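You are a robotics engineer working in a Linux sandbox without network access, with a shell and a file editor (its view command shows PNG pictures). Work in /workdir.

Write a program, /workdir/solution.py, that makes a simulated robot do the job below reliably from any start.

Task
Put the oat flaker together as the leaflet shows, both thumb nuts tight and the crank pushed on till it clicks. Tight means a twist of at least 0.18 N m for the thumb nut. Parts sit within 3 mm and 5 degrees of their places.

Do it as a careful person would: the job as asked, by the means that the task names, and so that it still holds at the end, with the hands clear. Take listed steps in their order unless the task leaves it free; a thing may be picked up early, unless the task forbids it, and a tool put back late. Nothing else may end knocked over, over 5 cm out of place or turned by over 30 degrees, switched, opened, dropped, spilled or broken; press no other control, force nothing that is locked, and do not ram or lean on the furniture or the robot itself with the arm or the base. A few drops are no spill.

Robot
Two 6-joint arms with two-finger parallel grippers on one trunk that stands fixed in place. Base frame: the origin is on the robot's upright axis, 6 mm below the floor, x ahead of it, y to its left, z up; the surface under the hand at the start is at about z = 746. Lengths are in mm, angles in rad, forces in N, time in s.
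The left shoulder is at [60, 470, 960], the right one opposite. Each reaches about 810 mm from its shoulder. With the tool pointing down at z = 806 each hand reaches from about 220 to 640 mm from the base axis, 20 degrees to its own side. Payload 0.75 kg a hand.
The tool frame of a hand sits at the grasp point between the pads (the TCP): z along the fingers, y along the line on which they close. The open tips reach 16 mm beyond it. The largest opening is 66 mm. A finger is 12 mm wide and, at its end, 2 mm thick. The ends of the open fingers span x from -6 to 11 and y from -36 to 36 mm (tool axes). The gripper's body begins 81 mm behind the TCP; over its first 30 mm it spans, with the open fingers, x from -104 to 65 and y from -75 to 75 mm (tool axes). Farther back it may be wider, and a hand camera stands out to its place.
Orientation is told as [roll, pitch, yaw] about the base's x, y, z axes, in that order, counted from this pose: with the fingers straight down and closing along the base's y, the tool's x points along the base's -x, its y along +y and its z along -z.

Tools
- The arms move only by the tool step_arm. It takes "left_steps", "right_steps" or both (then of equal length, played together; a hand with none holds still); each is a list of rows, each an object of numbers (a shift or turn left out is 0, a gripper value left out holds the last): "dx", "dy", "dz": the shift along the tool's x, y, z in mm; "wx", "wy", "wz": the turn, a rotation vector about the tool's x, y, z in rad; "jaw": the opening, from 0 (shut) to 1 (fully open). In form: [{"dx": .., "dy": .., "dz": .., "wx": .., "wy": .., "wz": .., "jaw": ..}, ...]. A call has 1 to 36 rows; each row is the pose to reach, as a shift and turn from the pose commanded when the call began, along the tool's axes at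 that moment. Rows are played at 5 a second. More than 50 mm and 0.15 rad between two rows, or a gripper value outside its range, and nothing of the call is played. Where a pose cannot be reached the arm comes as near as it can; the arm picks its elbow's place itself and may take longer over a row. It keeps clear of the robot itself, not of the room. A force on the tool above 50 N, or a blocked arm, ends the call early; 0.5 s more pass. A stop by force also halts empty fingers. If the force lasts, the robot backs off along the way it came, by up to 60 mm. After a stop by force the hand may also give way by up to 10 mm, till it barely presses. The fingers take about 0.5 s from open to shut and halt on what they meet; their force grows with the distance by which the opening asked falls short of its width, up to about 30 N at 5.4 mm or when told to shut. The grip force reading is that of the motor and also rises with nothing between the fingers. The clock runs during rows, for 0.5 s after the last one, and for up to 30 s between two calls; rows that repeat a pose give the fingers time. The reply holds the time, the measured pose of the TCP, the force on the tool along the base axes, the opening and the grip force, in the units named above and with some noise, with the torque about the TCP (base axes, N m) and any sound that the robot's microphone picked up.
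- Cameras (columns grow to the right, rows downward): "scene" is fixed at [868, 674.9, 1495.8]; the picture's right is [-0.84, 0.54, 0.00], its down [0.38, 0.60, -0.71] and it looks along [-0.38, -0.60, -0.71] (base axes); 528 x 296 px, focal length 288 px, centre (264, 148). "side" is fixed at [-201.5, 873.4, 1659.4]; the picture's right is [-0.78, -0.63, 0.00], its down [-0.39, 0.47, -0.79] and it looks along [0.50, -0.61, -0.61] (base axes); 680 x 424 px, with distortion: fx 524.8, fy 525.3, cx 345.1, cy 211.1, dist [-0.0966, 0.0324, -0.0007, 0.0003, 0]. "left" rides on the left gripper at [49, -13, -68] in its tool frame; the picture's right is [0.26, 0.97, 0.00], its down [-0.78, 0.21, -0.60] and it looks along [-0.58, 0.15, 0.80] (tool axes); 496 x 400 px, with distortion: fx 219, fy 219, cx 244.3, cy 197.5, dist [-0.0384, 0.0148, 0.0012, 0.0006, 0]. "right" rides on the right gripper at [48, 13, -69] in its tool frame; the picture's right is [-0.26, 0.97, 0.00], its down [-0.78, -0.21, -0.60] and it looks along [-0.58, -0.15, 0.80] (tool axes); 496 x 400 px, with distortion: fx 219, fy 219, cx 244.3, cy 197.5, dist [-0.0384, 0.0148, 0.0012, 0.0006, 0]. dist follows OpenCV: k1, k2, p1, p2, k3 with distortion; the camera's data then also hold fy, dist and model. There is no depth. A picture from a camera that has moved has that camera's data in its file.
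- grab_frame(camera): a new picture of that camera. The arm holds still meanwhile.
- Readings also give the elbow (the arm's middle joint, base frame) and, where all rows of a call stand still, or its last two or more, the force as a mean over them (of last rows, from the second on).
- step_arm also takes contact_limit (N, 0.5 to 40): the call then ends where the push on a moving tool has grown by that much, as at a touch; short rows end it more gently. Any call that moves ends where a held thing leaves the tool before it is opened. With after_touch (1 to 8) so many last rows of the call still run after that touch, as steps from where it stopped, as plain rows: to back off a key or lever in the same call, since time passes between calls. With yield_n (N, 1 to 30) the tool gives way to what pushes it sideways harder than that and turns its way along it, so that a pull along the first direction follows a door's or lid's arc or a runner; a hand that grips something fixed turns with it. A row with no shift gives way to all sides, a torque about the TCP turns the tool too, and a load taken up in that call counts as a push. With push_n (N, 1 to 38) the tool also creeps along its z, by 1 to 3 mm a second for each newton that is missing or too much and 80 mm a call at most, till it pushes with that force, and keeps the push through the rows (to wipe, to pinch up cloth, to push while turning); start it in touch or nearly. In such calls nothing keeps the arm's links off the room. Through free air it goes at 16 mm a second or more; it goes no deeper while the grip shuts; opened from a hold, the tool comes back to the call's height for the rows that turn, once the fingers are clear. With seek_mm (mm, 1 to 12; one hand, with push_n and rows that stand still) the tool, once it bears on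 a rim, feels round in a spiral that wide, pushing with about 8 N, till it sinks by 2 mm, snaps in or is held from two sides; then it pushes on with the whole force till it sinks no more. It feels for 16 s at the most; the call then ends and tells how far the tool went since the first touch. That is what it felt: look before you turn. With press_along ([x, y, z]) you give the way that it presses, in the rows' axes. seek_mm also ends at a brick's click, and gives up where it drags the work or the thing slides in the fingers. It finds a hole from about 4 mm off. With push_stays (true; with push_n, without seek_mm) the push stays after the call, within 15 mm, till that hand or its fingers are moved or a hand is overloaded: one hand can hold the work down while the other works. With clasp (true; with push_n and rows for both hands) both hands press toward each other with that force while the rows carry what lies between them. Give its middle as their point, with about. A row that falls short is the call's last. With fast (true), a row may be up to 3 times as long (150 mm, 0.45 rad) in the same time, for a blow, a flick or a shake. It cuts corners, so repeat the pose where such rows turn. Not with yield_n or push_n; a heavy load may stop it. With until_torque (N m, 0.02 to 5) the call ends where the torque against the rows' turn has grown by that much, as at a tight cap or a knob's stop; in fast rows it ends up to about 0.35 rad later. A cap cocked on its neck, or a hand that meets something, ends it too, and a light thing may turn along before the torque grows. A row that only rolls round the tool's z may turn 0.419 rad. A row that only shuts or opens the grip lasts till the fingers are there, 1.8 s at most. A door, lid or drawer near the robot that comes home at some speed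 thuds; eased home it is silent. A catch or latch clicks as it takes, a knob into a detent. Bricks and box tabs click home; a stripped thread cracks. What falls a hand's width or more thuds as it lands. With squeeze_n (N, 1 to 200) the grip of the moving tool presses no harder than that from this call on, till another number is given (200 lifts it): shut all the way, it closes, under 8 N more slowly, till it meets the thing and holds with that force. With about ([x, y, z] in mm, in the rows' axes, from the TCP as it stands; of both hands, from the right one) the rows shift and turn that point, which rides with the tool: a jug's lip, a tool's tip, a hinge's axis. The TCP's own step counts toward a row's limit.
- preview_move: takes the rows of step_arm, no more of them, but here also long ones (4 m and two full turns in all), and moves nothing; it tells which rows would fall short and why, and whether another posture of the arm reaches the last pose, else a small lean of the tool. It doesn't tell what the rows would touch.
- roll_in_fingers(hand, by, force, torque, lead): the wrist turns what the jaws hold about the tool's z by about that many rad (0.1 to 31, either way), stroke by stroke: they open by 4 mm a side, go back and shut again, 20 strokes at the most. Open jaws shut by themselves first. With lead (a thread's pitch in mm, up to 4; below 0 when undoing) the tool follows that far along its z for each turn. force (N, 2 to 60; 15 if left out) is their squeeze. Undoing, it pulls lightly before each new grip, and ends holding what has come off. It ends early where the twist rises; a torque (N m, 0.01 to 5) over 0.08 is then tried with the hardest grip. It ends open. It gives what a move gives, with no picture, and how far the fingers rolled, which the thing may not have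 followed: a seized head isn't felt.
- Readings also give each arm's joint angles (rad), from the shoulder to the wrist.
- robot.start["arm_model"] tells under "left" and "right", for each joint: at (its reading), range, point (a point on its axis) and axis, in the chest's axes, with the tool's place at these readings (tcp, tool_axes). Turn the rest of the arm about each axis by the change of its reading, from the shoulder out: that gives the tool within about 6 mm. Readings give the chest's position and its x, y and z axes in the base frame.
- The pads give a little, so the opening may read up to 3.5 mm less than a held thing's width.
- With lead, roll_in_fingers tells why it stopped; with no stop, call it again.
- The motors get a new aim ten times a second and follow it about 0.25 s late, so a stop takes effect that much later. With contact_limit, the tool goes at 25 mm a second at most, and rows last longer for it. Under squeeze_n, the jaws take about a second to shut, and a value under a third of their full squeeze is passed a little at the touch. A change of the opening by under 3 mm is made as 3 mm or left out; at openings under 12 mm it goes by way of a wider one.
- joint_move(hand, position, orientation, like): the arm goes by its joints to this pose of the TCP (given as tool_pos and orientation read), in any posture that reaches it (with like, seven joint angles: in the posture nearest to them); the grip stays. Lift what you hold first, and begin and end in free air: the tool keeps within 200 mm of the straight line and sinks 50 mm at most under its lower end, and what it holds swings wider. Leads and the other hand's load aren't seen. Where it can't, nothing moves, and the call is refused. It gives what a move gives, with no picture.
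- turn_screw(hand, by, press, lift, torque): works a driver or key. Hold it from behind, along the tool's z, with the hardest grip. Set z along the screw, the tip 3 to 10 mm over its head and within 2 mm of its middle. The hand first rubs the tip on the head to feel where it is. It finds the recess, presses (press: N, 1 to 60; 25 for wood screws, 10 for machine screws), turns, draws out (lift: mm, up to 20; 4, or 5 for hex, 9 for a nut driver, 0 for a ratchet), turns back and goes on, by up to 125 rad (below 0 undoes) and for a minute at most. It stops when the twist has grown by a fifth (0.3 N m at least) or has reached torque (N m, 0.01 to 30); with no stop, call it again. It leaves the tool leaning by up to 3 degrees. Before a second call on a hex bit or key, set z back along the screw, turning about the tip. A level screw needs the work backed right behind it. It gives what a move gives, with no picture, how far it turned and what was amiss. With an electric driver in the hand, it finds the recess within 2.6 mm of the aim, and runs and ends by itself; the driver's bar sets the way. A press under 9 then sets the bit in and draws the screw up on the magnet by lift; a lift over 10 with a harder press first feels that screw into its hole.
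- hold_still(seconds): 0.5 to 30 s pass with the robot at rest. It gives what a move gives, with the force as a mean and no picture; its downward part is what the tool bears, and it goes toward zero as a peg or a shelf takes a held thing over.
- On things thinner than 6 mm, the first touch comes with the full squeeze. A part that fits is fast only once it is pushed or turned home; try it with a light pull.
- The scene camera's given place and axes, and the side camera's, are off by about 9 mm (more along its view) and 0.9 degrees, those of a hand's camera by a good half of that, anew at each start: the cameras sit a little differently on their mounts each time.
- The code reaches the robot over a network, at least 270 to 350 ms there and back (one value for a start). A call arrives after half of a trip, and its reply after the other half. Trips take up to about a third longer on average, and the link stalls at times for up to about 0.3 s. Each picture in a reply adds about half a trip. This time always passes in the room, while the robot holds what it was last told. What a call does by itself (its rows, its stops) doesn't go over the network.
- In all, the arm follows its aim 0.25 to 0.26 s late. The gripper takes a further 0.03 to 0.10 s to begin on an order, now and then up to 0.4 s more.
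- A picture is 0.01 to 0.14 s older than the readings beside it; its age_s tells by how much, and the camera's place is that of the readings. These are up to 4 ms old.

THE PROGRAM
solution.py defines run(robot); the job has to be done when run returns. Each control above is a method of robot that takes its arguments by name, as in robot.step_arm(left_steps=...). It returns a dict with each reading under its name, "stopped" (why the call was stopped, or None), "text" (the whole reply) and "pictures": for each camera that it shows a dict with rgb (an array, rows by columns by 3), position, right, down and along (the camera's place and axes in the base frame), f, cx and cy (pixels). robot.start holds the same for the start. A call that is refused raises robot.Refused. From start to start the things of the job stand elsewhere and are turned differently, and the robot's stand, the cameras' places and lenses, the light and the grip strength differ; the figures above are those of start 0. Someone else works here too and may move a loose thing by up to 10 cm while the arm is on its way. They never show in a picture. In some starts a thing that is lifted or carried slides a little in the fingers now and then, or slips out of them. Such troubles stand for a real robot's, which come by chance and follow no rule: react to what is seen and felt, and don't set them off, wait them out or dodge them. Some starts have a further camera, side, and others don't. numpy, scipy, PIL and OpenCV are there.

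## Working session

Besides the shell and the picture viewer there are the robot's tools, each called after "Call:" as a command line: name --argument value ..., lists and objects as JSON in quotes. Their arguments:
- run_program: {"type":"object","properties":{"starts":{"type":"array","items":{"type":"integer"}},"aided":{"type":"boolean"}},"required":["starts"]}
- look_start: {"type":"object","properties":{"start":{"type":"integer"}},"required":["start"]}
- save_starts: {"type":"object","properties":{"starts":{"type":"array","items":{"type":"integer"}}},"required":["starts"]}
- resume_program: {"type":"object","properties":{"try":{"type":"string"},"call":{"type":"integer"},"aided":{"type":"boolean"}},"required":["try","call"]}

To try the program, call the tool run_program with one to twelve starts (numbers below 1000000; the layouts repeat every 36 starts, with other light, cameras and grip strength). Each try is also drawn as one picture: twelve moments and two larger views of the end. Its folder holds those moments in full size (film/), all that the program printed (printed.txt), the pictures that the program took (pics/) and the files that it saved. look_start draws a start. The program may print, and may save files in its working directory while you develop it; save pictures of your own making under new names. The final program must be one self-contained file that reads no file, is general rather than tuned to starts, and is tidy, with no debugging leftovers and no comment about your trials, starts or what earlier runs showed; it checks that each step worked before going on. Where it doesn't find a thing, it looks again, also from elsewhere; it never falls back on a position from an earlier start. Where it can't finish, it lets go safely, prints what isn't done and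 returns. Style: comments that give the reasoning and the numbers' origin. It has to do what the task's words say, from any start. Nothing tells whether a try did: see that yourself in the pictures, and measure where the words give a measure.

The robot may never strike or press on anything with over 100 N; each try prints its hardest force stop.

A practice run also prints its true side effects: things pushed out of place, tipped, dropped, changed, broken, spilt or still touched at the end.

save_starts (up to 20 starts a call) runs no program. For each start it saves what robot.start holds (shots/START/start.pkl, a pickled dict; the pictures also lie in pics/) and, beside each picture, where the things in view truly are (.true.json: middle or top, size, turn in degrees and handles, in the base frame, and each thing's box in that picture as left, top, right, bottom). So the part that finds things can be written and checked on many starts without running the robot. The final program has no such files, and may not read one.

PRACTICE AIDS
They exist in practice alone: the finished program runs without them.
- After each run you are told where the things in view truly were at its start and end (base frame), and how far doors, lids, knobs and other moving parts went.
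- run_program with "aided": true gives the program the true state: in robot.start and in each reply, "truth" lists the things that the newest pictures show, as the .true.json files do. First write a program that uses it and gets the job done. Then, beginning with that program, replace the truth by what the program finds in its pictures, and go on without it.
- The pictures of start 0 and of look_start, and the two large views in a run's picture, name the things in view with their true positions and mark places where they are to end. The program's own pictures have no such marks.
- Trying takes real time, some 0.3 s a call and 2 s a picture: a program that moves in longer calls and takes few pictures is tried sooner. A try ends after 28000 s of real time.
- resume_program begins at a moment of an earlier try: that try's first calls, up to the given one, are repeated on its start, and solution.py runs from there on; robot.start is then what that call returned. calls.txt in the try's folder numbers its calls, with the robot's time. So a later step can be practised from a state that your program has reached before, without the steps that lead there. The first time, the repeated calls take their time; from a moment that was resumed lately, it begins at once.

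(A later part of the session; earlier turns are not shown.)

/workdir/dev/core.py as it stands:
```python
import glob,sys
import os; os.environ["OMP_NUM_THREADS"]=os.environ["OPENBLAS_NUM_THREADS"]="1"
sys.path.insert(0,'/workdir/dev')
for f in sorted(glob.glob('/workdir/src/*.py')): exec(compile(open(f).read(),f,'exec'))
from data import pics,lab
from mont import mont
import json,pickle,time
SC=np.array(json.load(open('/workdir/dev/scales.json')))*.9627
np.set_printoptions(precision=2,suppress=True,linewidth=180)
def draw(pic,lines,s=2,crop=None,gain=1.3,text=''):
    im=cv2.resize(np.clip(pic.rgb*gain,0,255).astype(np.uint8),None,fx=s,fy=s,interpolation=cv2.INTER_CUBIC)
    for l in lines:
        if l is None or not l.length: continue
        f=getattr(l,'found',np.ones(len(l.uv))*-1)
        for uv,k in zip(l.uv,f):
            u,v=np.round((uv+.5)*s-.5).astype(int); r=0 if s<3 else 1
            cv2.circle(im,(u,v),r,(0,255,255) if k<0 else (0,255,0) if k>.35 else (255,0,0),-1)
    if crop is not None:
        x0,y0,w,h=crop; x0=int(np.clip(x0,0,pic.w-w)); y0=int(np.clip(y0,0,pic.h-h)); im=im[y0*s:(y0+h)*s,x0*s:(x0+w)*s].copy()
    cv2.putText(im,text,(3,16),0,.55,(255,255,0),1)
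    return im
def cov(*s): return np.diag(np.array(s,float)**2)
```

```bash
cd /workdir && grep -A14 "BUG" runs/033_start32/log.txt | head -40; cat src/j_scout.py
```

```text
 450 1064.5 BUG Error 
    if self.refresh(arm, pic, body) is False and not self.refresh(arm, pic, body, (7, 7, 3, .05, .05, .2)):
       ~~~~~~~~~~~~^^^^^^^^^^^^^^^^
  File "solution.py", line 1518, in refresh
    match, usual = self.belief.match(arm.hand, pic, body, extra), LOOKS[body.kind][2]
                   ~~~~~~~~~~~~~~~~~^^^^^^^^^^^^^^^^^^^^^^^^^^^^
  File "solution.py", line 2605, in g
    r=f(*a,**k)
  File "solution.py", line 897, in match
    return Match(pic, body.shape, M, self.size, P, self.covers(hand, [body]), tries)
  File "solution.py", line 444, in __init__
    starts += list(line.guesses(root, np.random.default_rng(0), tries))
                   ~~~~~~~~~~~~^^^^^^^^^^^^^^^^^^^^^^^^^^^^^^^^^^^^^^^
  File "solution.py", line 397, in guesses
    J = (J @ axes.T).reshape(-1, 7).astype(np.float32)
--
 455 1073.7 BUG Error 
    if self.refresh(arm, pic, body) is False and not self.refresh(arm, pic, body, (7, 7, 3, .05, .05, .2)):
       ~~~~~~~~~~~~^^^^^^^^^^^^^^^^
  File "solution.py", line 1518, in refresh
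    match, usual = self.belief.match(arm.hand, pic, body, extra), LOOKS[body.kind][2]
                   ~~~~~~~~~~~~~~~~~^^^^^^^^^^^^^^^^^^^^^^^^^^^^
  File "solution.py", line 2605, in g
    r=f(*a,**k)
  File "solution.py", line 897, in match
    return Match(pic, body.shape, M, self.size, P, self.covers(hand, [body]), tries)
  File "solution.py", line 444, in __init__
    starts += list(line.guesses(root, np.random.default_rng(0), tries))
                   ~~~~~~~~~~~~^^^^^^^^^^^^^^^^^^^^^^^^^^^^^^^^^^^^^^^
  File "solution.py", line 397, in guesses
    J = (J @ axes.T).reshape(-1, 7).astype(np.float32)
--
 460 1083.0 BUG Error 
    if self.refresh(arm, pic, body) is False and not self.refresh(arm, pic, body, (7, 7, 3, .05, .05, .2)):
       ~~~~~~~~~~~~^^^^^^^^^^^^^^^^
  File "solution.py", line 1518, in refresh
    match, usual = self.belief.match(arm.hand, pic, body, extra), LOOKS[body.kind][2]
                   ~~~~~~~~~~~~~~~~~^^^^^^^^^^^^^^^^^^^^^^^^^^^^
  File "solution.py", line 2605, in g
    r=f(*a,**k)
# ---------------------------------------------------------------- seeing the work

# On which side of the base each kind of part is laid out, and how many there are.
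KIT = {"side": ("left", 2), "plate": ("left", 1), "cup": ("left", 1), "clamp": ("left", 2), "block": ("left", 2),
       "nut": ("left", 2), "brush": ("left", 1), "lid": ("right", 1), "hopper": ("right", 1),
       "long roller": ("right", 1), "short roller": ("right", 1), "crank": ("right", 1)}


class Scout:
    """Finds the base, the trays and the parts, and keeps the belief about them fresh."""

    def __init__(self, belief, room, arms):
        self.belief, self.room, self.arms = belief, room, arms
        self.base, self.seated = None, dict.fromkeys(HANDS, 0)
        self.lost_at, self.strayed = None, False  # where something was last missed, and whether the base was

    def of_kind(self, *kinds):
        return [body for body in self.belief.bodies if body.kind in kinds]

    @property
    def trays(self):
        return self.of_kind("left tray", "right tray")

    @property
    def flaker(self):
        return [self.base] + [body for body in self.belief.bodies if body.fitted]

    @property
    def loose(self):
        return [body for body in self.of_kind(*KIT) if not body.fitted and not body.hand]

    def lacks(self, kind):
        return len(self.of_kind(kind)) < KIT[kind][1]

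    def on_base(self, point):
        return carry(self.base.T, np.multiply(point, self.belief.size))

    def floor_under(self, points):
        """The height of the table, a tray's floor or the base under each point."""
        size, height = self.belief.size, np.zeros(len(points))
        for body, half, high in [(tray, TRAY, TRAY_FLOOR) for tray in self.trays] + [(self.base, BASE, BASE_HIGH)]:
            height[(np.abs(carry(inv(body.T), points)[:, :2]) < half * size).all(1)] = high
        return self.base.T[2, 3] + (height - BASE_HIGH) * size

    def check_seat(self, arm, pic):
        """The open fingers in the picture tell how the camera sits on the hand."""
        belief, hand = self.belief, arm.hand
        if self.seated[hand] < 3 and arm.width > 65.5:
            M, H = belief.sight(hand, arm.tool, belief.tool_rows(hand), sized=False)
            match = Match(pic, open_fingers(), M, 1.0, H @ belief.P @ H.T + belief.FLOOR / 4, tries=8)
            if match.share > .6 and match.surprise < 5:
                belief.accept(match, M, H, 1.0)
                self.seated[hand] += 1

    def refresh(self, arm, pic, body, extra=None):
        """Takes in a body if the picture shows it about where it is expected.

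        Gives True if so, False if it is plainly not there, and None if the picture can't tell.
        """
        match, usual = self.belief.match(arm.hand, pic, body, extra), LOOKS[body.kind][2]
        if match.share > .7 * usual and match.length > (45 if match.seen > .2 else 450) and match.surprise < 5:
            if extra is not None:
                self.belief.loosen(body, extra)
            self.belief.take(arm.hand, body, match)
            return True
        return False if match.seen > .6 and match.length > 60 and match.all_round < .5 * usual else None

    def track_flaker(self, arm, pic):
        """The base stands loose, so where it isn't as expected it may have slid, with all that is on it."""
        slid = (7, 7, .1, .001, .001, .07)
        match = self.belief.match(arm.hand, pic, self.base, slid, tries=8)
        if match.share > .55 and match.all_round > .45 and match.seen > .35 and match.surprise < 5:
            self.belief.jolt(self.flaker, slid)
            self.belief.take(arm.hand, self.base, match)
            return True
        return False

    def find_flaker(self, arm):
        """Seeks the base from above, up to 140 mm from where it was."""
        belief, start = self.belief, self.base.T
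        for turn, tilt in ((0, 20), (-.7, 25), (.5, 10), (-.3, 40)):
            for view in self.outlook(arm, self.base.T[:3, 3], 380, turn, tilt, bare=True):
                rough = view.guesses("base", np.eye(4), spots_about(start, (140, 140), 7),
                                     yaw_of(start) + np.arange(-54, 55, 6) * DEG, np.ones_like(view.colour["warm"]))
                for T in distinct(self.base.shape, rough, 8) + [start]:
                    motion = T @ inv(self.base.T)
                    for body in self.flaker:
                        body.T = motion @ body.T
                    if self.track_flaker(arm, view.pic):
                        self.strayed = False
                        return
        raise Trouble("the base is not to be seen")

    def glance(self, arm):
        """A picture, with the camera's place checked against the flaker's large parts."""
        pic, marks = arm.look(), [body for body in self.flaker if body.kind in ("side", "plate")]
        self.check_seat(arm, pic)
        there = self.refresh(arm, pic, self.base)
        if not any([there or self.track_flaker(arm, pic)] + [self.refresh(arm, pic, body) for body in marks]):
            matches = [self.belief.match(arm.hand, pic, body) for body in [self.base] + marks]
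            length, found = sum(m.length for m in matches), sum(m.length * m.share for m in matches)
            self.strayed |= there is False or length > 500 and found < .22 * length
        return pic

    def review(self, arm, pic):
        """Checks the loose things near the camera, and forgets those that are gone."""
        eye = self.belief.camera(arm.hand)[:3, 3]
        for body in sorted(self.trays + self.loose, key=lambda b: -b.shape.radius):
            if np.linalg.norm(body.T[:3, 3] - eye) < 300 + body.shape.radius:
                if self.refresh(arm, pic, body) is False and not self.refresh(arm, pic, body, (7, 7, 3, .05, .05, .2)):
                    self.forget(body)

    def confirm(self):
        if self.lost_at is not None or self.strayed:
            raise Trouble("things are not where they were")

    def forget(self, body):
        self.lost_at = self.belief.where(body)[:3, 3]
        self.belief.bodies.remove(body)

    def find_base(self):
        arm, belief = self.arms["right"], self.belief
        for x, y in ((370, -85), (300, -130), (340, -20), (400, -200), (450, -150), (300, -60)):
            arm.travel(pose((x, y, 1070), leaning(.3, 20 * DEG)))
            pic = arm.look()
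            self.check_seat(arm, pic)
            view = View(belief, "right", pic)
            # the table is at about 746, give or take the robot's stand and the uncorrected arm
            rough = view.guesses("base", np.eye(4), spots_about(pose((490, -60, 760)), (200, 240), 8),
                                 np.arange(-24, 25, 6) * DEG, view.unexplained())
            P = np.diag(np.square((12, 12, 20, .05, .05, .06)))
            matches = [view.match(SHAPES["base"], T, P) for T in distinct(SHAPES["base"], rough, 6)]
            for match in sorted(matches, key=lambda m: -m.share):
                if match.share > .5 and match.seen > .6 and view.paint("base", match) > .6:
                    T = view.camera @ match.T
                    self.base = belief.add(Body("base", level(T[:3, 3], yaw_of(T))), (40, 40, 30, .0005, .0005, .15))
                    belief.take("right", self.base, match)
                    self.room.frame = self.base.T
                    return
        raise Trouble("the base is not to be seen")

    def calibrate(self, arm):
        """Views of the base from several sides tell the joints' zero errors apart from the base's place."""
        self.arms[OTHER[arm.hand]].park()
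        inward, good, self.room.unseen = -SIDE[arm.hand], 0, 170
        for turn, tilt, roll in ((0, 25, 0), (.7, 5, 0), (-.8, 35, 0), (-.2, 55, 1.3), (.3, 45, -1), (-.4, 15, .5),
                                 (0, 40, 0), (.5, 25, 0)):
            arm.view(self.on_base((0, 0, 40)), 215, turn * inward, tilt * DEG, roll * inward)
            pic = arm.look()
            self.check_seat(arm, pic)
            match = self.belief.match(arm.hand, pic, self.base, tries=4 if good > 1 else 12)
            if match.share > .52 and match.seen > .5:
                self.belief.take(arm.hand, self.base, match)
                self.room.frame = self.base.T
                good += 1
            if good >= 5:
                return
        if good < 3:
            raise Trouble(f"the {arm.hand} camera can't make out the base")

    def green_oblong(self, views, side):
        """The tray's pose on that side of the base that covers most green and least bare table, and how much."""
        step, half = 5, 90
        centre = self.room.frame @ pose((60, side * 500, -BASE_HIGH))
        spots = spots_about(centre, (step * half,) * 2, step) + TRAY_FLOOR * Z
        votes, voters = np.zeros(len(spots)), np.full(len(spots), 1e-3)
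        for view in views:
            points = carry(view.back, spots)
            shown = view.shows(points, view.robot)
            votes += shown * view.lookup(view.colour["green"] - .7 * view.colour["pale"], points)
            voters += shown
        plan, best = (votes / voters).reshape(2 * half + 1, -1).astype(np.float32), (-np.inf, None)
        box = tuple(round(length * self.belief.size / step) for length in 2 * TRAY[::-1])
        for degrees in range(-88, 90, 2):
            askew = cv2.warpAffine(plan, cv2.getRotationMatrix2D((half, half), -degrees, 1), plan.shape)
            _, most, _, (v, u) = cv2.minMaxLoc(cv2.blur(askew, box, borderType=cv2.BORDER_CONSTANT))
            if most > best[0]:
                best = most, centre @ level(0 * Z, degrees * DEG) @ pose(step * np.array([u - half, v - half, 0]))
        return best

    def seek_tray(self, views, hand):
        """Takes in that side's tray if the views bear it out; gives where it most likely is."""
        kind = hand + " tray"
        if self.of_kind(kind):
            return self.of_kind(kind)[0].T
        cover, T = self.green_oblong(views, SIDE[hand])
        sighting = Sighting(kind, T, (6, 6, 1.5, .004, .004, .03), views)
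        if cover > .3 and sighting.merit > .55:
            self.belief.add(Body(kind, sighting.T), (2, 2, 1, .003, .003, .008))
        return T if cover > .15 else self.room.frame @ pose((-30, SIDE[hand] * 320, -BASE_HIGH))

    def seek(self, views, kind, fallen):
        """Finds as many parts of a kind as are missing, on the table and the trays; gives the doubtful ones."""
        # small parts may stand aslant on a tray's rim
        shape, lean = SHAPES[kind], .2 if kind in ("nut", "cup") else .1 if fallen else .05
        spread, hunches = (4, 4, 3, lean, lean, .15), []
        for view in views[::-1]:
            if not self.lacks(kind):
                break
            if (kind, fallen) not in view.leads:
                under = level(view.camera[:3, 3] + 100 * view.camera[:3, 2])
                spots = spots_about(under, (340, 340), 4 if shape.radius < 40 else 6)
                # the cradles hold the rollers 4 mm above the floor
                spots[:, 2] = self.floor_under(spots) + 4 * ("roller" in kind)
                spots = spots[carry(inv(self.room.frame), spots)[:, 0] > -240]
                free = view.unexplained([self.base] * fallen)
                rough = [guess for rest, yaws in rests(kind, self.belief.size, fallen)
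                         for guess in view.guesses(kind, rest, spots, yaws, free)]
                view.leads[kind, fallen] = [T for T in distinct(shape, rough, 8 if fallen else 5)
                                            if Sighting(kind, T, spread, [view]).merit > .3]
            order = sorted(views, key=lambda other: other is not view)
            sightings = [Sighting(kind, T, spread, order) for T in view.leads[kind, fallen]]
            # some parts look much the same upside down, which is far less likely
            up = rests(kind, 1)[0][0][2, :3]
            for best in sorted(sightings, key=lambda s: .15 * (s.T[2, :3] @ up < .7) - s.merit):
                if best.merit > .4 and self.lacks(kind) and self.room.free(shape, best.T, self.trays) > -3:
                    if best.merit > .72:
                        self.belief.add(Body(kind, best.T), (3, 3, 2, .05, .05, .05))
                    else:
                        hunches.append(best)
        return hunches

    def outlook(self, arm, point, distance, turn, tilt, bare=False):
        """A view of the point from above all that is not yet found, in a list; none if there is no way.

        Unless it is `bare`, what is known is checked in it.
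        """
        self.room.unseen = 50 + max([SHAPES[kind].high[2] for kind in filter(self.lacks, KIT)] + [210 * bare])
        try:
            arm.view(point, distance, yaw_of(self.room.frame) - arm.heading(point) + SIDE[arm.hand] * turn, tilt * DEG)
        except NoWay:
            return []
        finally:
            self.room.unseen = 0
        pic = arm.look() if bare else self.glance(arm)
        if not bare:
            self.review(arm, pic)
        return [View(self.belief, arm.hand, pic)]

    def survey(self, hand, kinds, near=None):
        """Looks about a point, or that side's tray, till no part of these kinds is missing; says if none is."""
        arm, views, inspected = self.arms[hand], [], []
        self.arms[OTHER[hand]].park()
        outlooks = [(-100, -70, -.3, 0), (-100, 100, .2, 0), (80, 100, .4, 10), (80, -70, -.4, 10), (-10, 10, .9, 25),
                    (-10, 10, -.8, 25), (-170, 10, 0, -10), (170, 10, 0, 15), (-20, -170, -.6, 5), (-20, 200, .6, 5)]
        if near is not None:
            outlooks = [(0, 0, -.4, 5), (0, 0, .6, 15)] + outlooks
        for i, (ahead, out, turn, tilt) in enumerate(outlooks):
            tray = self.seek_tray(views if i >= 4 else [], hand)
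            point = (tray[:3, 3] if near is None else near) + self.room.frame[:3, :3] @ [ahead, SIDE[hand] * out, 0]
            views = views[-5:] + self.outlook(arm, point, 300, turn, tilt)
            if i >= 3:
                self.seek_tray(views, hand)
            if i < 1 or i < 6 and not self.of_kind(hand + " tray"):
                continue
            fallen = near is not None or i >= 7
            hunches = [hunch for kind in kinds for hunch in self.seek(views, kind, fallen)]
            for hunch in sorted(hunches, key=lambda h: -h.merit):
                point = hunch.T[:3, 3]
                if (self.lacks(hunch.kind) and self.room.free(SHAPES[hunch.kind], hunch.T, self.trays) > -3
                        and len(inspected) < i + 2 and all(np.linalg.norm(point - p) > 25 for p in inspected)):
                    inspected.append(point)
                    close = self.outlook(arm, point, 190, -.5, 5) + self.outlook(arm, point, 190, .5, 15)
                    for kind in kinds:
                        self.seek(close, kind, fallen)
            if not any(map(self.lacks, kinds)):
                return True
        return False

    def find_again(self):
        """Seeks what is missing: first where something was lost, then about the trays and the base."""
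        places = [(KIT[kind][0], None) for kind in filter(self.lacks, KIT)][:1]
        if self.lost_at is not None and len(self.trays) == 2:
            places.insert(0, ("left" if self.lost_at[1] > 0 else "right", np.r_[self.lost_at[:2], self.room.table]))
        places += [(hand, self.on_base(-BASE_HIGH * Z)) for hand in HANDS] + [(hand, None) for hand in HANDS]
        for hand, near in places:
            if any(map(self.lacks, KIT)):
                self.survey(hand, list(filter(self.lacks, KIT)), near)
        self.lost_at = None

    def watch(self, arm, body):
        """Takes an idle arm's camera to where it best sees a part on the flaker, from its own side or the front."""
        T, size, camera = self.belief.where(body), self.belief.size, self.belief.camera(arm.hand)
        covers = [(shape, inv(camera @ U), scale) for shape, U, scale, _ in self.belief.covers(arm.hand, [body])]
        # what matters is the end of the part that goes in first
        points = body.shape.filling[np.argsort(np.linalg.norm(body.shape.filling, axis=1))[:40]]
        points = carry(T, points * size)

        def toll(place):
            hidden = [shape.hides(carry(back, place[:3, 3]) / scale, carry(back, points) / scale)
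                      for shape, back, scale in covers]
            return 5 * np.any(hidden, 0).mean()

        turn = yaw_of(self.base.T) - SIDE[arm.hand] * 65 * DEG - arm.heading(T[:3, 3])
        with contextlib.suppress(NoWay):
            arm.view(.8 * T[:3, 3] + .2 * self.base.T[:3, 3], 170 + body.shape.radius, turn, 45 * DEG, toll=toll)
```

```bash
cd /workdir && cat src/k_plan.py; sed -n 1,163p src/e_parts.py
```

```text
# ---------------------------------------------------------------- choosing a grip

PAD = np.array([3.2, 0, 11])  # the middle of what grips, in the tool frame: the fingers touch near their tips
LIFT = 45  # clears the pegs and holders on the trays
# Where a part may be pinched: the point between the pads, the line on which they close, the
# width there, and what it costs beside the best place.  The dearest are for parts that have fallen over.
PINCHES = {
    "side": [((0, 0, 76), Y, 18, 0), ((46, 0, 105), Y, 18, 6), ((46, 0, 50), Y, 18, 6), ((46, 0, 100), X, 18.2, 6)],
    "nut": [((0, 0, 12), X, 25, 0), ((0, 0, 15), X, 25, 2)],
    "block": [((0, 0, 11), Y, 18, 0), ((0, 0, 15), Y, 18, 1), ((29, 0, 14), Y, 18, 5), ((0, 0, 9.8), Z, BLOCK_HIGH, 5)],
    "clamp": [((0, 0, 10), Y, 18, 0), ((0, 0, 13), Y, 18, 1.5), ((24, 0, 11), Y, 18, 4), ((0, 0, 8), Z, CLAMP_HIGH, 5)],
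    "plate": [((0, y, 8.5), X, 53.8, y / 70) for y in (0, 30, 55)] + [((21.9, 0, 8.5), X, 10.8, 2.5)],
    "cup": [((0, 0, 44), X, 55, 0), ((26, 0, 44), X, 3, .8)], "brush": [((0, 0, 66), X, 15, 0)],
    "long roller": [((0, -1, 0), X, 34, 0)], "short roller": [((0, 0, 0), X, 34, 0)],
    "hopper": [((46.6, 0, 76), X, 3, 0)], "lid": [((0, 0, 31), X, 24, 0)],
    "crank": [((0, -5.5, 0), rot(a * DEG * Y) @ Z, 21.6, abs(a) / 25) for a in (0, 15, -15, 30, -30)]
    + [((0, -36, -72), Z, 21.6, 3)],
}


def grips_for(kind, size):
    """All ways of holding a kind of part: the tool's pose in the part's frame, the width and the cost."""
    found, part = [], (SHAPES[kind], np.eye(4), size)
    for point, axis, width, cost in PINCHES[kind]:
        first = Y if axis[2] else -Z
        # the wall of a hollow can only be reached from above its rim
        wall = width < 12
        leans = np.arange(-45, 46, 7.5) if wall else np.arange(-180, 180, 7.5)
        for lean, sign in itertools.product(leans * DEG, (1, -1)):
            z = rot(lean * axis) @ first
            R = np.c_[np.cross(sign * axis, z), sign * axis, z]
            G = pose(np.multiply(point, size) - R @ PAD, R)
            shapes = Room.hand_shapes(width * size + 6)[2 * wall:]
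            if all(apart(shape, (G @ T)[None], 1, *part, 5)[0] > margin + .5 for shape, T, margin in shapes):
                # seen end on, the brush is only a ragged tuft
                end_on = kind == "brush" and abs(unit(carry(G, (48, 0, -70)) - carry(G, PAD))[2]) > .94
                found.append((G, width * size, cost + 2.5 * end_on))
    return found


def withdrawn(tools, distance):
    """Tool poses drawn back and up, in the plane between the fingers."""
    y, z = tools[..., :3, 1], tools[..., :3, 2]
    back = tools.copy()
    back[..., :3, 3] += distance * unit(Z - y[..., 2:] * y - z)
    return back


class Stop:
    """A place where a part is taken up or set down, with the cost of each grip there for each hand.

    `poses` are the part's equivalent poses, `lift` is its straight way out and `spare` how much
    wider than the part the fingers open.  Closing fingers turn a loose part square to themselves,
    so the hand may come askew by one of the `twists`.  Room is checked only for grips that a plan would use.
    """

    def __init__(self, planner, poses, lift, spare, twists=(0 * Z,)):
        self.planner, self.poses, self.lift, self.spare = planner, poses, lift, spare
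        square = poses[None] @ planner.grips[:, None] @ pose(PAD)
        self.tools = np.tile(square, (1, len(twists), 1, 1))
        self.tools[..., :3, :3] = np.concatenate([rot(twist) @ square[..., :3, :3] for twist in twists], 1)
        self.tools = self.tools @ pose(-PAD)
        skews = np.repeat(np.linalg.norm(twists, axis=1), len(poses))
        self.spans = planner.widths[:, None] + 16 * skews
        down = -self.tools[..., 2, 2]
        fit = down > .25
        self.costs = np.full((2,) + down.shape, np.inf)
        self.checked = np.zeros(self.costs.shape, bool)
        for cost, hand in zip(self.costs, HANDS):
            # upright is steadiest
            cost[fit] = strain(hand, self.way(self.tools[fit]), planner.slack).max(0) + 1.5 * (1 - down[fit])
            cost += planner.tolls[:, None] / 2 + skews / (8 * DEG)

    def way(self, tools):
        lifts = [np.pad(t * self.lift[:, None], ((0, 1), (3, 0))) for t in (0, .5, 1)]
        return np.array([tools + lift for lift in lifts] + [withdrawn(tools, 25), withdrawn(tools, 55)])

    def check(self, side, grip):
        """Adds the cost of tight room to that grip's best poses; says if there was any left to check."""
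        costs, checked, planner = self.costs[side, grip], self.checked[side, grip], self.planner
        if checked[costs.argmin()] or costs.min() == np.inf:
            return False
        some = [i for i in np.argsort(costs) if np.isfinite(costs[i]) and not checked[i]][:6]
        tools = self.way(self.tools[grip, some]).reshape(-1, 4, 4)
        opening = min(66, self.spans[grip, some].max() + self.spare)
        any_gap = planner.room.clearance(HANDS[side], tools, opening, but=[planner.body], cap=3, alone=True)
        loose_gap = planner.room.beside(tools, opening, planner.neighbours, 12)
        any_gap, loose_gap = (g.reshape(-1, len(some)).min(0) for g in (any_gap, loose_gap))
        tight = .25 * (3 - any_gap) ** 1.5 + 2.5 * (1 - loose_gap / 12) ** 2
        costs[some] += np.where(any_gap > -.5 - 2 * planner.slack, tight, np.inf)
        checked[some] = True
        return True


class Planner:
    """Finds the hand and grip that take a part to its seat, if need be by way of spots on the table.

    For a part that is held there is only the grip it has.  Then, and if `bold`, the limits are taken less strictly.
    """

    REGRIP = 3.0  # the cost of setting a part down and taking it anew

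    def __init__(self, scout, body, bold=False):
        self.scout, self.room, self.body, self.size = scout, scout.room, body, scout.belief.size
        self.slack = bold or bool(body.hand)
        grips = [(inv(body.T), scout.belief.jaws[body.hand], 0)] if body.hand else grips_for(body.kind, self.size)
        self.grips, self.widths, self.tolls = (np.array(column) for column in zip(*grips))
        self.neighbours = [(b.shape, b.T, self.size) for b in scout.loose if b is not body]

    def stop_at(self, T, twists=(0 * Z,), lift=LIFT * Z):
        return Stop(self, turned(T, *SYMMETRY[self.body.kind]), lift, 10, twists)

    def twists(self):
        """A light bar turns readily on the table.  If need be any part is turned, or tipped toward a shoulder."""
        skews = (0, 8, -8, 16, -16, 24, -24) if self.slack or self.body.kind in ("block", "clamp") else (0,)
        tips = [a * unit(np.cross(self.body.T[:3, 3] - SHOULDER[hand], Z)) for hand in HANDS for a in (10, 20)]
        return [(a * Z + tip) * DEG for a in skews[:1 + 6 * SYMMETRY[self.body.kind][1]] for tip in [0] + tips * self.slack]

    def seat(self, step):
        stop = Stop(self, *step.ends(self.scout), 4)
        if step.kind == "crank":
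            # it is pushed by its hub, and the left hand has to hold against that
            stop.costs[HANDS.index("left")] = stop.costs[:, self.grips[:, 2, 3] < -40] = np.inf
        return stop

    def spots(self):
        """Free places on the table before the base, where both arms reach, and on the trays."""
        body, scout, found = self.body, self.scout, []
        ways = [way for way in rests(body.kind, self.size, True) if np.abs(way[0][2, :3]).max() > .99]
        fallen = np.abs(scout.belief.where(body)[2, :3] - ways[0][0][2, :3]).max() > .75
        points = carry(self.room.frame, [(-140, y, 0) for y in (0, 50, -50, 100, -100)]
                       + [(x, y, 0) for x in (-120, -40, 40) for y in (240, -240)])
        points[:, 2] = scout.floor_under(points)
        for point, (rest, yaws) in itertools.product(points, ways if fallen else ways[:1]):
            for yaw in np.arange(0, yaws[-1] + .01, 30 * DEG):
                T = level(point, yaw) @ rest
                if self.room.free(body.shape, T, [body] + scout.trays) > 12 and self.room.free(body.shape, T, [body]) > 1:
                    found.append(self.stop_at(T))
        return found

    @classmethod
    def cheapest(cls, start, spots, goal):
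        """The cost and the legs (from, to, hand's number, grip) of the best way, as far as costs are known."""
        holding, ways = start.costs.min(2), []
        there = np.array([spot.costs.min(2) for spot in spots])
        came, best = [], (np.inf, [])
        for _ in range(4 if spots else 1):
            total = holding + goal.costs.min(2)
            if total.min() < best[0]:
                grip, to, legs = np.unravel_index(total.argmin(), total.shape), goal, []
                for taken_at, put_with in zip(came[::-1], ways[::-1]):
                    legs.insert(0, (spots[taken_at[grip]], to, *grip))
                    to, grip = legs[0][0], np.unravel_index(put_with[taken_at[grip]], total.shape)
                best = total.min(), [(start, to, *grip)] + legs
            if spots:
                put = (holding + there).reshape(len(spots), -1)
                taken = there + put.min(1)[:, None, None] + cls.REGRIP
                ways.append(put.argmin(1))
                came.append(taken.argmin(0))
                holding = taken.min(0)
        return best

    def first_leg(self, step):
        """The first move on the cheapest way of a part that lies in the room."""
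        goal, spots = self.seat(step), []
        start = self.stop_at(self.body.T, self.twists(), goal.lift if step.near(self.scout, self.body.T) else LIFT * Z)
        while True:
            cost, legs = self.cheapest(start, spots, goal)
            if any(stop.check(side, grip) for *ends, side, grip in legs for stop in ends):
                continue
            if cost > self.REGRIP + .5 and not spots and (spots := self.spots()):
                continue
            if not legs:
                return None
            _, to, side, grip = legs[0]
            best = grip, start.costs[side, grip].argmin()
            return Leg(cost, self.body, HANDS[side], start.tools[best], self.grips[grip], self.widths[grip],
                       start.spans[best], start.lift, None if to is goal else to.poses[0])

    def best_pose(self, stops):
        """The easiest pose at any of these stops for the part that is held; None if there is none."""
        side = HANDS.index(self.body.hand)
        while stops:
            stop = min(stops, key=lambda s: s.costs[side, 0].min())
            if not stop.check(side, 0):
                costs = stop.costs[side, 0]
                return stop.poses[costs.argmin()] if costs.min() < np.inf else None
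        return None


# `tool` is where the hand takes the part, `span` how wide that is to the open fingers, `grip`
# how it then holds it, and `spot` None if it goes to its seat.
Leg = collections.namedtuple("Leg", "cost body hand tool grip width span lift spot")

# ---------------------------------------------------------------- the kit and the hand

# The kit's sizes were measured in close pictures and are given for its largest make; all parts
# share one factor, which is estimated.  Each part's frame is as in the finished flaker: x away
# from the robot, z up, the origin under its middle.
ROD_Y, ROD_TOP = 56.0, 142.9
SADDLE, BLOCK_HIGH, CLAMP_HIGH, PLATE_HIGH = 85.5, 19.6, 16.0, 14.0
SEAT_X, SEAT_FLOOR, SHAFT = 17.5, 9.0, 4.9
SOCKET = np.array([-52., 84, 0])
BASE, BASE_HIGH = np.array([75, 100]), 24.0
TRAY, TRAY_FLOOR = np.array([163, 138]), 5.0


def mirrored(half):
    return half + [(-u, v) for u, v in half[::-1]]


def base_shape():
    s = Shape(2).prism(oblong(*BASE), X, Y, -17.8, 0).box((-75, 75), (-100, 100), (-BASE_HIGH, 0))
    for y in (ROD_Y, -ROD_Y):
        groove = [np.array([u, v + y, 0]) for u, v in oblong(55.7, 9.77)]
        for a, b in zip(groove, groove[1:] + groove[:1]):
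            s.line(a, b, Z, unit(np.cross(Z, b - a)), hole=1)
        s.lathe([(2.8, 0), (2.8, ROD_TOP - 1)], y * Y).ring(y * Y + ROD_TOP * Z, 2.1)
    s.lathe([(10.3, 0), (10.3, 21.7)], SOCKET).ring(SOCKET + 21.7 * Z, 10.3).ring(SOCKET + 21.7 * Z, 7.4, hole=1)
    return s.ring(0 * Z, 26.4, hole=1)


def side_shape():
    post = [(55.2, 110), (51.6, 115.4), (40.6, 115.4), (37, 110), (37, SADDLE)]
    s = Shape(2).prism(mirrored([(55.2, 0)] + post), X, Z, -9, 9).box((-55.2, 55.2), (-9, 9), (0, SADDLE))
    for sign in (1, -1):
        s.solid([(sign * u, y, v) for u, v in [(55.2, SADDLE)] + post for y in (-9, 9)])
    return s.ring(SADDLE * Z, 3.6, hole=1)


def block_shape():
    h, a, b = BLOCK_HIGH, SEAT_X + 5.4, SEAT_X - 5.4
    half = [(36.6, 0), (36.6, h), (a + 1.3, h), (a, h - 2), (a, SEAT_FLOOR), (b, SEAT_FLOOR), (b, h - 2), (b - 1.3, h)]
    s = Shape(1.2).prism(mirrored(half), X, Z, -9, 9).box((-36.6, 36.6), (-9, 9), (0, SEAT_FLOOR))
    for xs in ((-36.6, -a), (-b, b), (a, 36.6)):
        s.box(xs, (-9, 9), (0, h))
    return s.ring(h * Z, 3.55, hole=1).ring(0 * Z, 3.55, -Z, hole=1)


def slab_shape(a, b, h, holes):
    s = Shape(1.3).prism(oblong(a, b), X, Y, 0, h).box((-a, a), (-b, b), (0, h))
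    for y, r, kind in holes:
        s.ring(y * Y + h * Z, r, hole=kind).ring(y * Y, r, -Z, hole=kind)
    return s


def roller_shape(right_end):
    s = Shape().lathe([(17, -43.5), (17, 43.5)], axis=Y).ring(43.5 * Y, 17, Y).ring(-43.5 * Y, 17, -Y)
    s.lathe([(SHAFT, 43.5), (SHAFT, 67.4)], axis=Y).ring(67.4 * Y, SHAFT, Y)
    return s.lathe([(SHAFT, -right_end), (SHAFT, -43.5)], axis=Y).ring(-right_end * Y, SHAFT, -Y)


def crank_shape():
    """The origin is at the mouth of the hub."""
    s = Shape(1.2).lathe([(10.8, -24), (10.8, 0)], axis=Y).ring(0 * Y, 10.8, Y).ring(-24 * Y, 10.8, -Y)
    s.prism([(-6.8, -79.6), (6.8, -79.6), (6.8, -10), (-6.8, -10)], X, Z, 19.4, 23.8)
    s.box((-6.8, 6.8), (-23.8, -19.4), (-79.6, 0)).ring(0 * Y, 5.3, Y, hole=1)
    return s.lathe([(10.8, -65), (10.8, -25)], -72 * Z, Y).ring(-72 * Z - 65.6 * Y, 9.8, -Y)


def hopper_shape():
    s = Shape(2).lathe([(16, 0), (16, 16), (48, 63), (48, 86)]).ring(0 * Z, 16, -Z)
    return s.ring(86 * Z, 48).ring(86 * Z, 45.3, hole=1)


def lid_shape():
    s = Shape().lathe([(50, 8), (50, 15)]).ring(8 * Z, 50, -Z).ring(15 * Z, 50).lathe([(43, 0), (43, 8)])
    return s.lathe([(8, 15), (8, 26)]).lathe([(12, 26), (12, 37)]).ring(26 * Z, 12, -Z).ring(38 * Z, 11)


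def tray_shape(holders):
    a, b = TRAY
    s = Shape(4).prism([(a, 10 - b), (a, b - 10), (a - 10, b), (10 - a, b), (-a, b - 10), (-a, 10 - b),
                        (10 - a, -b), (a - 10, -b)], X, Y, 1, 10).box((-a, a), (-b, b), (0, TRAY_FLOOR))
    for sign in (1, -1):
        s.box(((a - 6) * sign, a * sign), (-b, b), (0, 11)).box((-a, a), ((b - 6) * sign, b * sign), (0, 11))
    for x, y, r, h in holders:
        s.solid(np.array([x, y, 0]) + np.r_[r * circle(Z, 8), r * circle(Z, 8) + h * Z])
    return s


SHAPES = {kind: shape.done(12 if "tray" in kind else 5) for kind, shape in {
    "base": base_shape(), "side": side_shape(), "block": block_shape(), "crank": crank_shape(),
    "clamp": slab_shape(36.5, 9, CLAMP_HIGH, [(0, 3.57, 1)]), "hopper": hopper_shape(), "lid": lid_shape(),
    "plate": slab_shape(26.9, 74.9, PLATE_HIGH, [(0, 16.85, 2), (ROD_Y, 3.8, 1), (-ROD_Y, 3.8, 1)]),
    "long roller": roller_shape(91.4), "short roller": roller_shape(67.4),
    "nut": Shape(1).lathe([(7.8, 0), (7.8, 5)]).lathe([(12.5, 5), (12.5, 18)]).ring(5 * Z, 12.5, -Z)
    .ring(18 * Z, 12.5).ring(18 * Z, 3.05, hole=1),
    "cup": Shape().lathe([(24, 0), (27.9, 52)]).ring(0 * Z, 24, -Z).ring(52 * Z, 27.9).ring(52 * Z, 24.8, hole=2),
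    "brush": Shape().lathe([(6.6, 0), (6.6, 22), (7.8, 45), (7, 78), (7, 90), (9.4, 115)]).ring(115 * Z, 9.4),
    "left tray": tray_shape([(-27, 22, 11, 27), (93.5, 40.5, 3, 36), (93.5, 100, 3, 36)]),
    "right tray": tray_shape([(95, 72, 21, 20)] + [(x, y, 10, 24) for x in (-120, -46) for y in (-9, 99)]),
}.items()}

# kg, from the volumes and materials
MASS = {"side": .12, "block": .03, "clamp": .03, "plate": .07, "nut": .05, "cup": .06, "brush": .015,
        "long roller": .3, "short roller": .3, "crank": .1, "hopper": .15, "lid": .07}


# The turns after which a part is as before: an axis, and into how many equal steps (0: any turn).
SYMMETRY = {"side": (Z, 2), "block": (Z, 2), "clamp": (Z, 2), "plate": (Z, 2), "nut": (Z, 0), "cup": (Z, 0),
            "brush": (Z, 0), "hopper": (Z, 0), "lid": (Z, 0), "long roller": (Y, 0), "short roller": (Y, 0),
            "crank": (Z, 1)}


def turned(T, axis, steps):
    return T @ np.array([pose(R=rot(a * axis)) for a in np.linspace(0, 2 * math.pi, steps or 24, endpoint=False)])


# How a part lies when laid out (the crank flat, nuts also aslant on a tray's rim), and how
# else it may after a fall: turns from upright, in degrees.
LAID_OUT = {"crank": [-90 * Y], "nut": [0 * X, 35 * X]}
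FALLEN = {"side": [90 * X, 90 * Y], "block": [90 * X, 180 * X], "clamp": [90 * X], "nut": [90 * X, 180 * X],
          "cup": [86 * X, 180 * X], "brush": [89 * X], "hopper": [57 * X, 90 * X, 180 * X],
          "lid": [149 * X, 180 * X], "crank": [90 * Y]}


def rests(kind, size, fallen=False):
    """The ways in which a part can lie: its pose over a spot, and the yaws that differ."""
    shape, (axis, steps), found = SHAPES[kind], SYMMETRY[kind], []
    for turn in LAID_OUT.get(kind, [0 * X]) + FALLEN.get(kind, []) * fallen:
        R = rot(turn * DEG)
        foot = np.r_[(R @ shape.middle)[:2], (shape.hull @ R[2]).min()]
        step = min(30 * DEG, 9 / shape.radius)
        period = 2 * math.pi if abs(R[2] @ axis) < .99 else 2 * math.pi / steps if steps else step
        found.append((pose(-foot * size, R), np.arange(0, period, step)))
    return found


def finger_pose(sign, opening):
    return pose(sign * opening / 2 * Y, np.diag([1., sign, 1]))


# A finger in the tool frame, y counted from the inside of its tip.  The fingers part by 5
# degrees from the tips back.  The three edges are those that the hand's camera always sees.
TIP_FAR, TIP_NEAR, TIP_BACK = np.array([-1.6, 0, 16.3]), np.array([8.1, 0, 16.3]), np.array([8.1, 2.1, 16.3])
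INNER_END, OUTER_END = np.array([-22.1, 5.6, -40.6]), np.array([14.6, 15.8, -15.6])
FINGER = (Shape().solid([TIP_FAR, TIP_NEAR, TIP_BACK, TIP_FAR + 2.1 * Y, OUTER_END, (-13, 15.8, -15.6), INNER_END,
                         (19, 5.2, -36), (19, 25, -36), (-22, 27, -40.6)])
          .solid([(x, y, z) for y in (6, 28) for x, z in [(-22, -40), (19, -35), (27, -41), (31, -49), (29, -56),
                                                          (21, -80), (-21, -80), (-25, -54)]]).done())
# the rail, the motor and wrist, the housing on the far side and the camera
PALM = (Shape().box((-22, 22), (-76, 76), (-107, -79)).box((-35, 35), (-34, 34), (-230, -107))
        .box((-120, -35), (-23, 23), (-146, -98)).box((20, 65), (-24, 24), (-95, -71)).done(10))
# The robot's own deck, which overhangs the table when the robot stands close, and the arms' feet on it.
DECK = (Shape().box((-200, 185), (-610, 610), (785, 835)).box((0, 145), (405, 535), (835, 1000))
        .box((0, 145), (-535, -405), (835, 1000)).done(500))


def open_fingers():
    s = Shape(1).box((0, 1), (0, 1), (-200, -199))
    for sign in (1, -1):
        for a, b in ((TIP_FAR, INNER_END), (TIP_BACK, OUTER_END), (TIP_FAR, TIP_NEAR)):
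            s.line(*carry(finger_pose(sign, 66), [a, b]), -Z, Z)
    return s.done()
```

```bash
cd /workdir && sed -n 60,228p src/c_picture.py; cat dev/sh.py
```

```text
            disc = cv2.getStructuringElement(cv2.MORPH_ELLIPSE, (2 * (reach // 2) + 1,) * 2)
            layers = []
            for a in np.arange(self.BINS) * math.pi / self.BINS:
                c, s = math.cos(a), math.sin(a)
                across = c * c * xx + 2 * c * s * xy + s * s * yy
                m = cv2.dilate(self.clarity(across, xx + yy - across), disc)
                # print and other clutter has edges everywhere, and so proves little
                layers.append(cv2.GaussianBlur(m, (0, 0), reach / 2) - .6 * cv2.blur(m, (6 * reach + 9,) * 2))
            self.maps[reach] = np.array(layers, np.float16)
        return self.maps[reach]

    def peaks(self, uv, normal, dark, reach):
        """The three clearest edges across each sample: their offsets in pixels and their clarity."""
        steps = np.arange(-reach - .5, reach + .6, .5)
        at = uv[:, None] + steps[:, None] * normal[:, None]
        gx, gy = self.read(self.gx, at), self.read(self.gy, at)
        nx, ny = normal[:, :1, None], normal[:, 1:, None]
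        g = gx * nx + gy * ny
        e = (g * g).sum(2)
        clear = self.clarity(e, ((gx * ny - gy * nx) ** 2).sum(2))
        clear *= np.where(dark[:, None] * g[..., 0] < 0, .15, 1)
        e = np.sqrt(e)
        a, b, c = e[:, :-2], e[:, 1:-1], e[:, 2:]
        # of two clear edges side by side the stronger one is the better guess
        clear = clear[:, 1:-1] * ((b >= a) & (b > c)) * np.sqrt(b / (e.max(1, keepdims=True) + 1e-9))
        offset = steps[1:-1] + .25 * (a - c) / np.minimum(a - 2 * b + c, -1e-9)
        best = np.argsort(-clear, axis=1)[:, :3]
        return np.take_along_axis(offset, best, 1), np.take_along_axis(clear, best, 1)


class Outline:
    """The edges of a shape that a picture should show, and how they move with its pose and size.

    The seven unknowns are a nudge of the shape in the camera's frame and a change of its size.
    `covers` lists (shape, pose in the camera's frame, size, margin) of what may stand in front.
    """

    def __init__(self, pic, shape, T, size, covers=(), most=260):
        eye = inv(T)[:3, 3] / size
        p, run, weight, lighter = shape.seen_from(eye)
        q = carry(T, p * size)
        uv = pic.project(q)
        tangent = pic.project(carry(T, (p + run / 2) * size)) - pic.project(carry(T, (p - run / 2) * size))
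        weight = weight * np.linalg.norm(tangent, axis=1)
        self.whole = weight.sum()
        keep = np.flatnonzero((q[:, 2] > 15) & pic.inside(uv))
        # pieces are thinned evenly along the edges, to one in about 2.5 pixels at the most
        total = np.cumsum(weight[keep])
        step = max(2.5, weight[keep].sum() / (1.5 * most))
        marks = np.floor(total / step)
        count = np.diff(marks, prepend=0)
        keep, count = keep[count > 0], count[count > 0]
        free = ~shape.hides(eye, p[keep])
        self.whole -= step * count[~free].sum()
        for other, U, other_size, margin in covers:
            back = inv(U)
            free[free] = ~other.hides(back[:3, 3] / other_size, carry(back, q[keep[free]]) / other_size, margin)
        keep = keep[free]
        self.pic, self.size = pic, size
        self.local, self.run, self.lighter = p[keep], run[keep], lighter[keep]
        self.weight = step * count[free]
        self.length = self.weight.sum()
        if len(keep):
            self.place(T, size)

    def place(self, T, size):
        pic, R = self.pic, T[:3, :3]
        arm = self.local @ R.T * size
        q = arm + T[:3, 3]
        self.uv = pic.project(q)
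        D = np.stack([pic.project(q + .1 * a) - self.uv for a in (X, Y, Z)], 2) * 10
        tangent = unit(np.einsum("nij,nj->ni", D, self.run @ R.T))
        self.normal = np.c_[-tangent[:, 1], tangent[:, 0]]
        self.dark = np.sign((np.einsum("nij,nj->ni", D, self.lighter @ R.T) * self.normal).sum(1))
        self.J2 = np.concatenate([D, np.cross(arm[:, None], D), np.einsum("nij,nj->ni", D, arm / size)[..., None]], 2)
        self.J = np.einsum("ni,nij->nj", self.normal, self.J2)

    def guesses(self, root, rng, most):
        """Likely offsets from the prior (in units of its square root), by a random search from coarse to fine."""
        pick = np.linspace(0, len(self.uv) - 1, min(len(self.uv), 110)).astype(int)
        uv, J, w = self.uv[pick], self.J2[pick] @ root, self.weight[pick] / self.weight[pick].sum()
        angle = np.arctan2(self.normal[pick, 1], self.normal[pick, 0])
        bins = np.round(angle / math.pi * Picture.BINS).astype(int) % Picture.BINS
        # the search runs along the directions in which the prior moves the outline most
        _, swing, axes = np.linalg.svd((J * np.sqrt(w)[:, None, None]).reshape(-1, 7), full_matrices=False)
        J = (J @ axes.T).reshape(-1, 7).astype(np.float32)

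        def score(z, reach):
            at = np.rint(uv + (z.astype(np.float32) @ J.T).reshape(len(z), -1, 2)).astype(int)
            value = self.pic.nearness(reach)[bins, np.clip(at[..., 1], 0, self.pic.h - 1),
                                             np.clip(at[..., 0], 0, self.pic.w - 1)]
            return (value * self.pic.inside(at, 1)) @ w - .004 * (z * z).sum(1)

        def leaders(z, value, n, apart):
            order, found = z[np.argsort(-value)], []
            while len(order) and len(found) < n:
                found.append(order[0])
                order = order[np.linalg.norm((order - order[0]) * swing, axis=1) > apart]
            return np.array(found)

        reach = 6 if swing[0] > 7 else 3
        count = int(np.clip(12 * np.prod(np.maximum(2.5 * swing / reach, 1)), 200, 5000))
        z = rng.normal(size=(count, 7)) * np.clip(swing / reach, 0, 1.25)
        z = leaders(z, score(z, reach), 3 * most, reach)
        for reach, stride in [(6, 4), (6, 3), (3, 2.5), (3, 1.5), (3, 1)][0 if reach == 6 else 2:]:
            trial = z[:, None] + rng.normal(size=(len(z), 50, 7)) * np.minimum(.6 * stride / swing, .5)
            trial[:, 0] = z
            value = score(trial.reshape(-1, 7), reach).reshape(len(z), -1)
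            z = trial[np.arange(len(z)), value.argmax(1)]
        return leaders(z, value.max(1), most, 2.5) @ axes


class Match:
    """The pose and size of a shape that best explain a picture's edges, given a prior with covariance P.

    `share` is the part of the expected edge length that was found; `all_round` is the like, but
    low unless edges of all directions were.  `seen` is the part that nothing hides.  `info` and
    `pull` are the picture's own say (inverse covariance and gradient) at the pose found.
    """

    NOISE = 1.6  # px, as if each pixel of edge were that far off: neighbours err together, by about 0.3 px

    def __init__(self, pic, shape, T, size, P, covers=(), tries=4):
        self.share = self.all_round = self.length = self.seen = self.surprise = 0.0
        self.merit, self.T, self.size = -np.inf, T, size
        line = Outline(pic, shape, T, size, covers)
        if line.length < 25:
            return
        values, vectors = np.linalg.eigh(P)
        root = vectors * np.sqrt(np.maximum(values, 1e-14))
        starts = [np.zeros(7)]
        if np.sqrt(((line.J @ root) ** 2).sum(1).mean()) > 1.5:
            starts += list(line.guesses(root, np.random.default_rng(0), tries))
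        for z in starts:
            if np.abs(line.J @ root @ z).max() > 8:
                own = Outline(pic, shape, nudge(T, root @ z), size + root[6] @ z, covers)
            else:
                own = line
            if own.length >= 25:
                z, merit = self.settle(own, T, size, root, z, ((4, 2.0), (3, 1.2), (2, .8)))[:2]
                merit = merit * min(1, own.length / line.length) * min(line.length, 400) / 6 - z @ z / 2
                if merit > self.merit:
                    self.merit, best = merit, z
        if self.merit > -np.inf:
            line = Outline(pic, shape, nudge(T, root @ best), size + root[6] @ best, covers, most=500)
            if line.length >= 25:
                z, self.share, self.info, self.pull = self.settle(line, T, size, root, best, ((2, .9), (2, .7)))
                self.T, self.size, self.surprise = nudge(T, root @ z), size + root[6] @ z, math.sqrt(z @ z)
                self.line, self.length, self.seen = line, line.length, line.length / max(line.whole, 1)
                found, expected = (np.linalg.det(line.normal.T * w * line.weight @ line.normal) for w in (line.found, 1))
                self.all_round = math.sqrt(max(found, 0) / (expected + 1e-9))

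    def settle(self, line, T, size, root, z, rounds):
        """Weighted least squares, in which each sample leans toward the edges near it."""
        for reach, sigma in rounds:
            line.place(nudge(T, root @ z), size + root[6] @ z)
            offset, clear = line.pic.peaks(line.uv, line.normal, line.dark, reach)
            A, start = line.J @ root, z
            for _ in range(4):
                miss = offset - (A @ (z - start))[:, None]
                like = clear * np.exp(-.5 * (miss / sigma) ** 2)
                w = like / (like.sum(1, keepdims=True) + .15) * (line.weight / self.NOISE ** 2)[:, None]
                wsum, wmiss = w.sum(1), (w * miss).sum(1)
                step = np.linalg.solve(A.T * wsum @ A + np.eye(7), A.T @ wmiss - z)
                z = z + step
        line.found = like.max(1)
        line.miss = (w * offset).sum(1) / (wsum + 1e-9)
        line.trust = wsum
        return z, line.found @ line.weight / line.length, line.J.T * wsum @ line.J, line.J.T @ (wmiss - wsum * (A @ step))
"""sh.py RUN n,n,.. [scale cols crop]: pictures with the belief (as it was when taken, or of the end with END=1) drawn in"""
import sys,os
sys.path.insert(0,'/workdir/dev')
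import core; from core import *
import io
NS=vars(core)
class U(pickle.Unpickler):
    def persistent_load(s,p): return NS[p[1]] if p[0]=='c' else SHAPES[p[1]] if p[0]=='s' else None
def loads(b): return U(io.BytesIO(b)).load()
def rdir(run): return run if '/' in run else '/workdir/runs/'+run
def shot(run,n):
    d=pickle.load(open('%s/shots/%03d.pkl'%(rdir(run),n),'rb')); return Picture(d['raw']),d['hand'],loads(d['job'])
def endjob(run,i=-1): return loads(pickle.load(open(sorted(glob.glob(rdir(run)+'/cp/*.pkl'))[i],'rb'))['job'])
def lines(B,hand,pic):
    back=inv(B.camera(hand)); return [Outline(pic,b.shape,back@B.where(b),B.size,B.covers(hand,[b])) for b in B.bodies]
def flip(im,text):
    im=np.ascontiguousarray(im[::-1,::-1]); cv2.putText(im,text,(3,16),0,.55,(255,255,0),1); return im
if __name__=='__main__':
    run=sys.argv[1]; s=float(sys.argv[3]) if len(sys.argv)>3 else 1; cols=int(sys.argv[4]) if len(sys.argv)>4 else 3
    crop=tuple(map(int,sys.argv[5].split(','))) if len(sys.argv)>5 else None; ims=[]
    for n in map(int,sys.argv[2].split(',')):
        pic,hand,job=shot(run,n)
        im=draw(pic,[] if os.environ.get('RAW') else lines(job.belief,hand,pic),int(math.ceil(s)),crop)
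        if s!=math.ceil(s): im=cv2.resize(im,None,fx=s/math.ceil(s),fy=s/math.ceil(s),interpolation=cv2.INTER_AREA)
        ims.append(flip(im,'%d %s'%(n,hand)))
    mont(ims,'/workdir/dev/m.png',cols)
```

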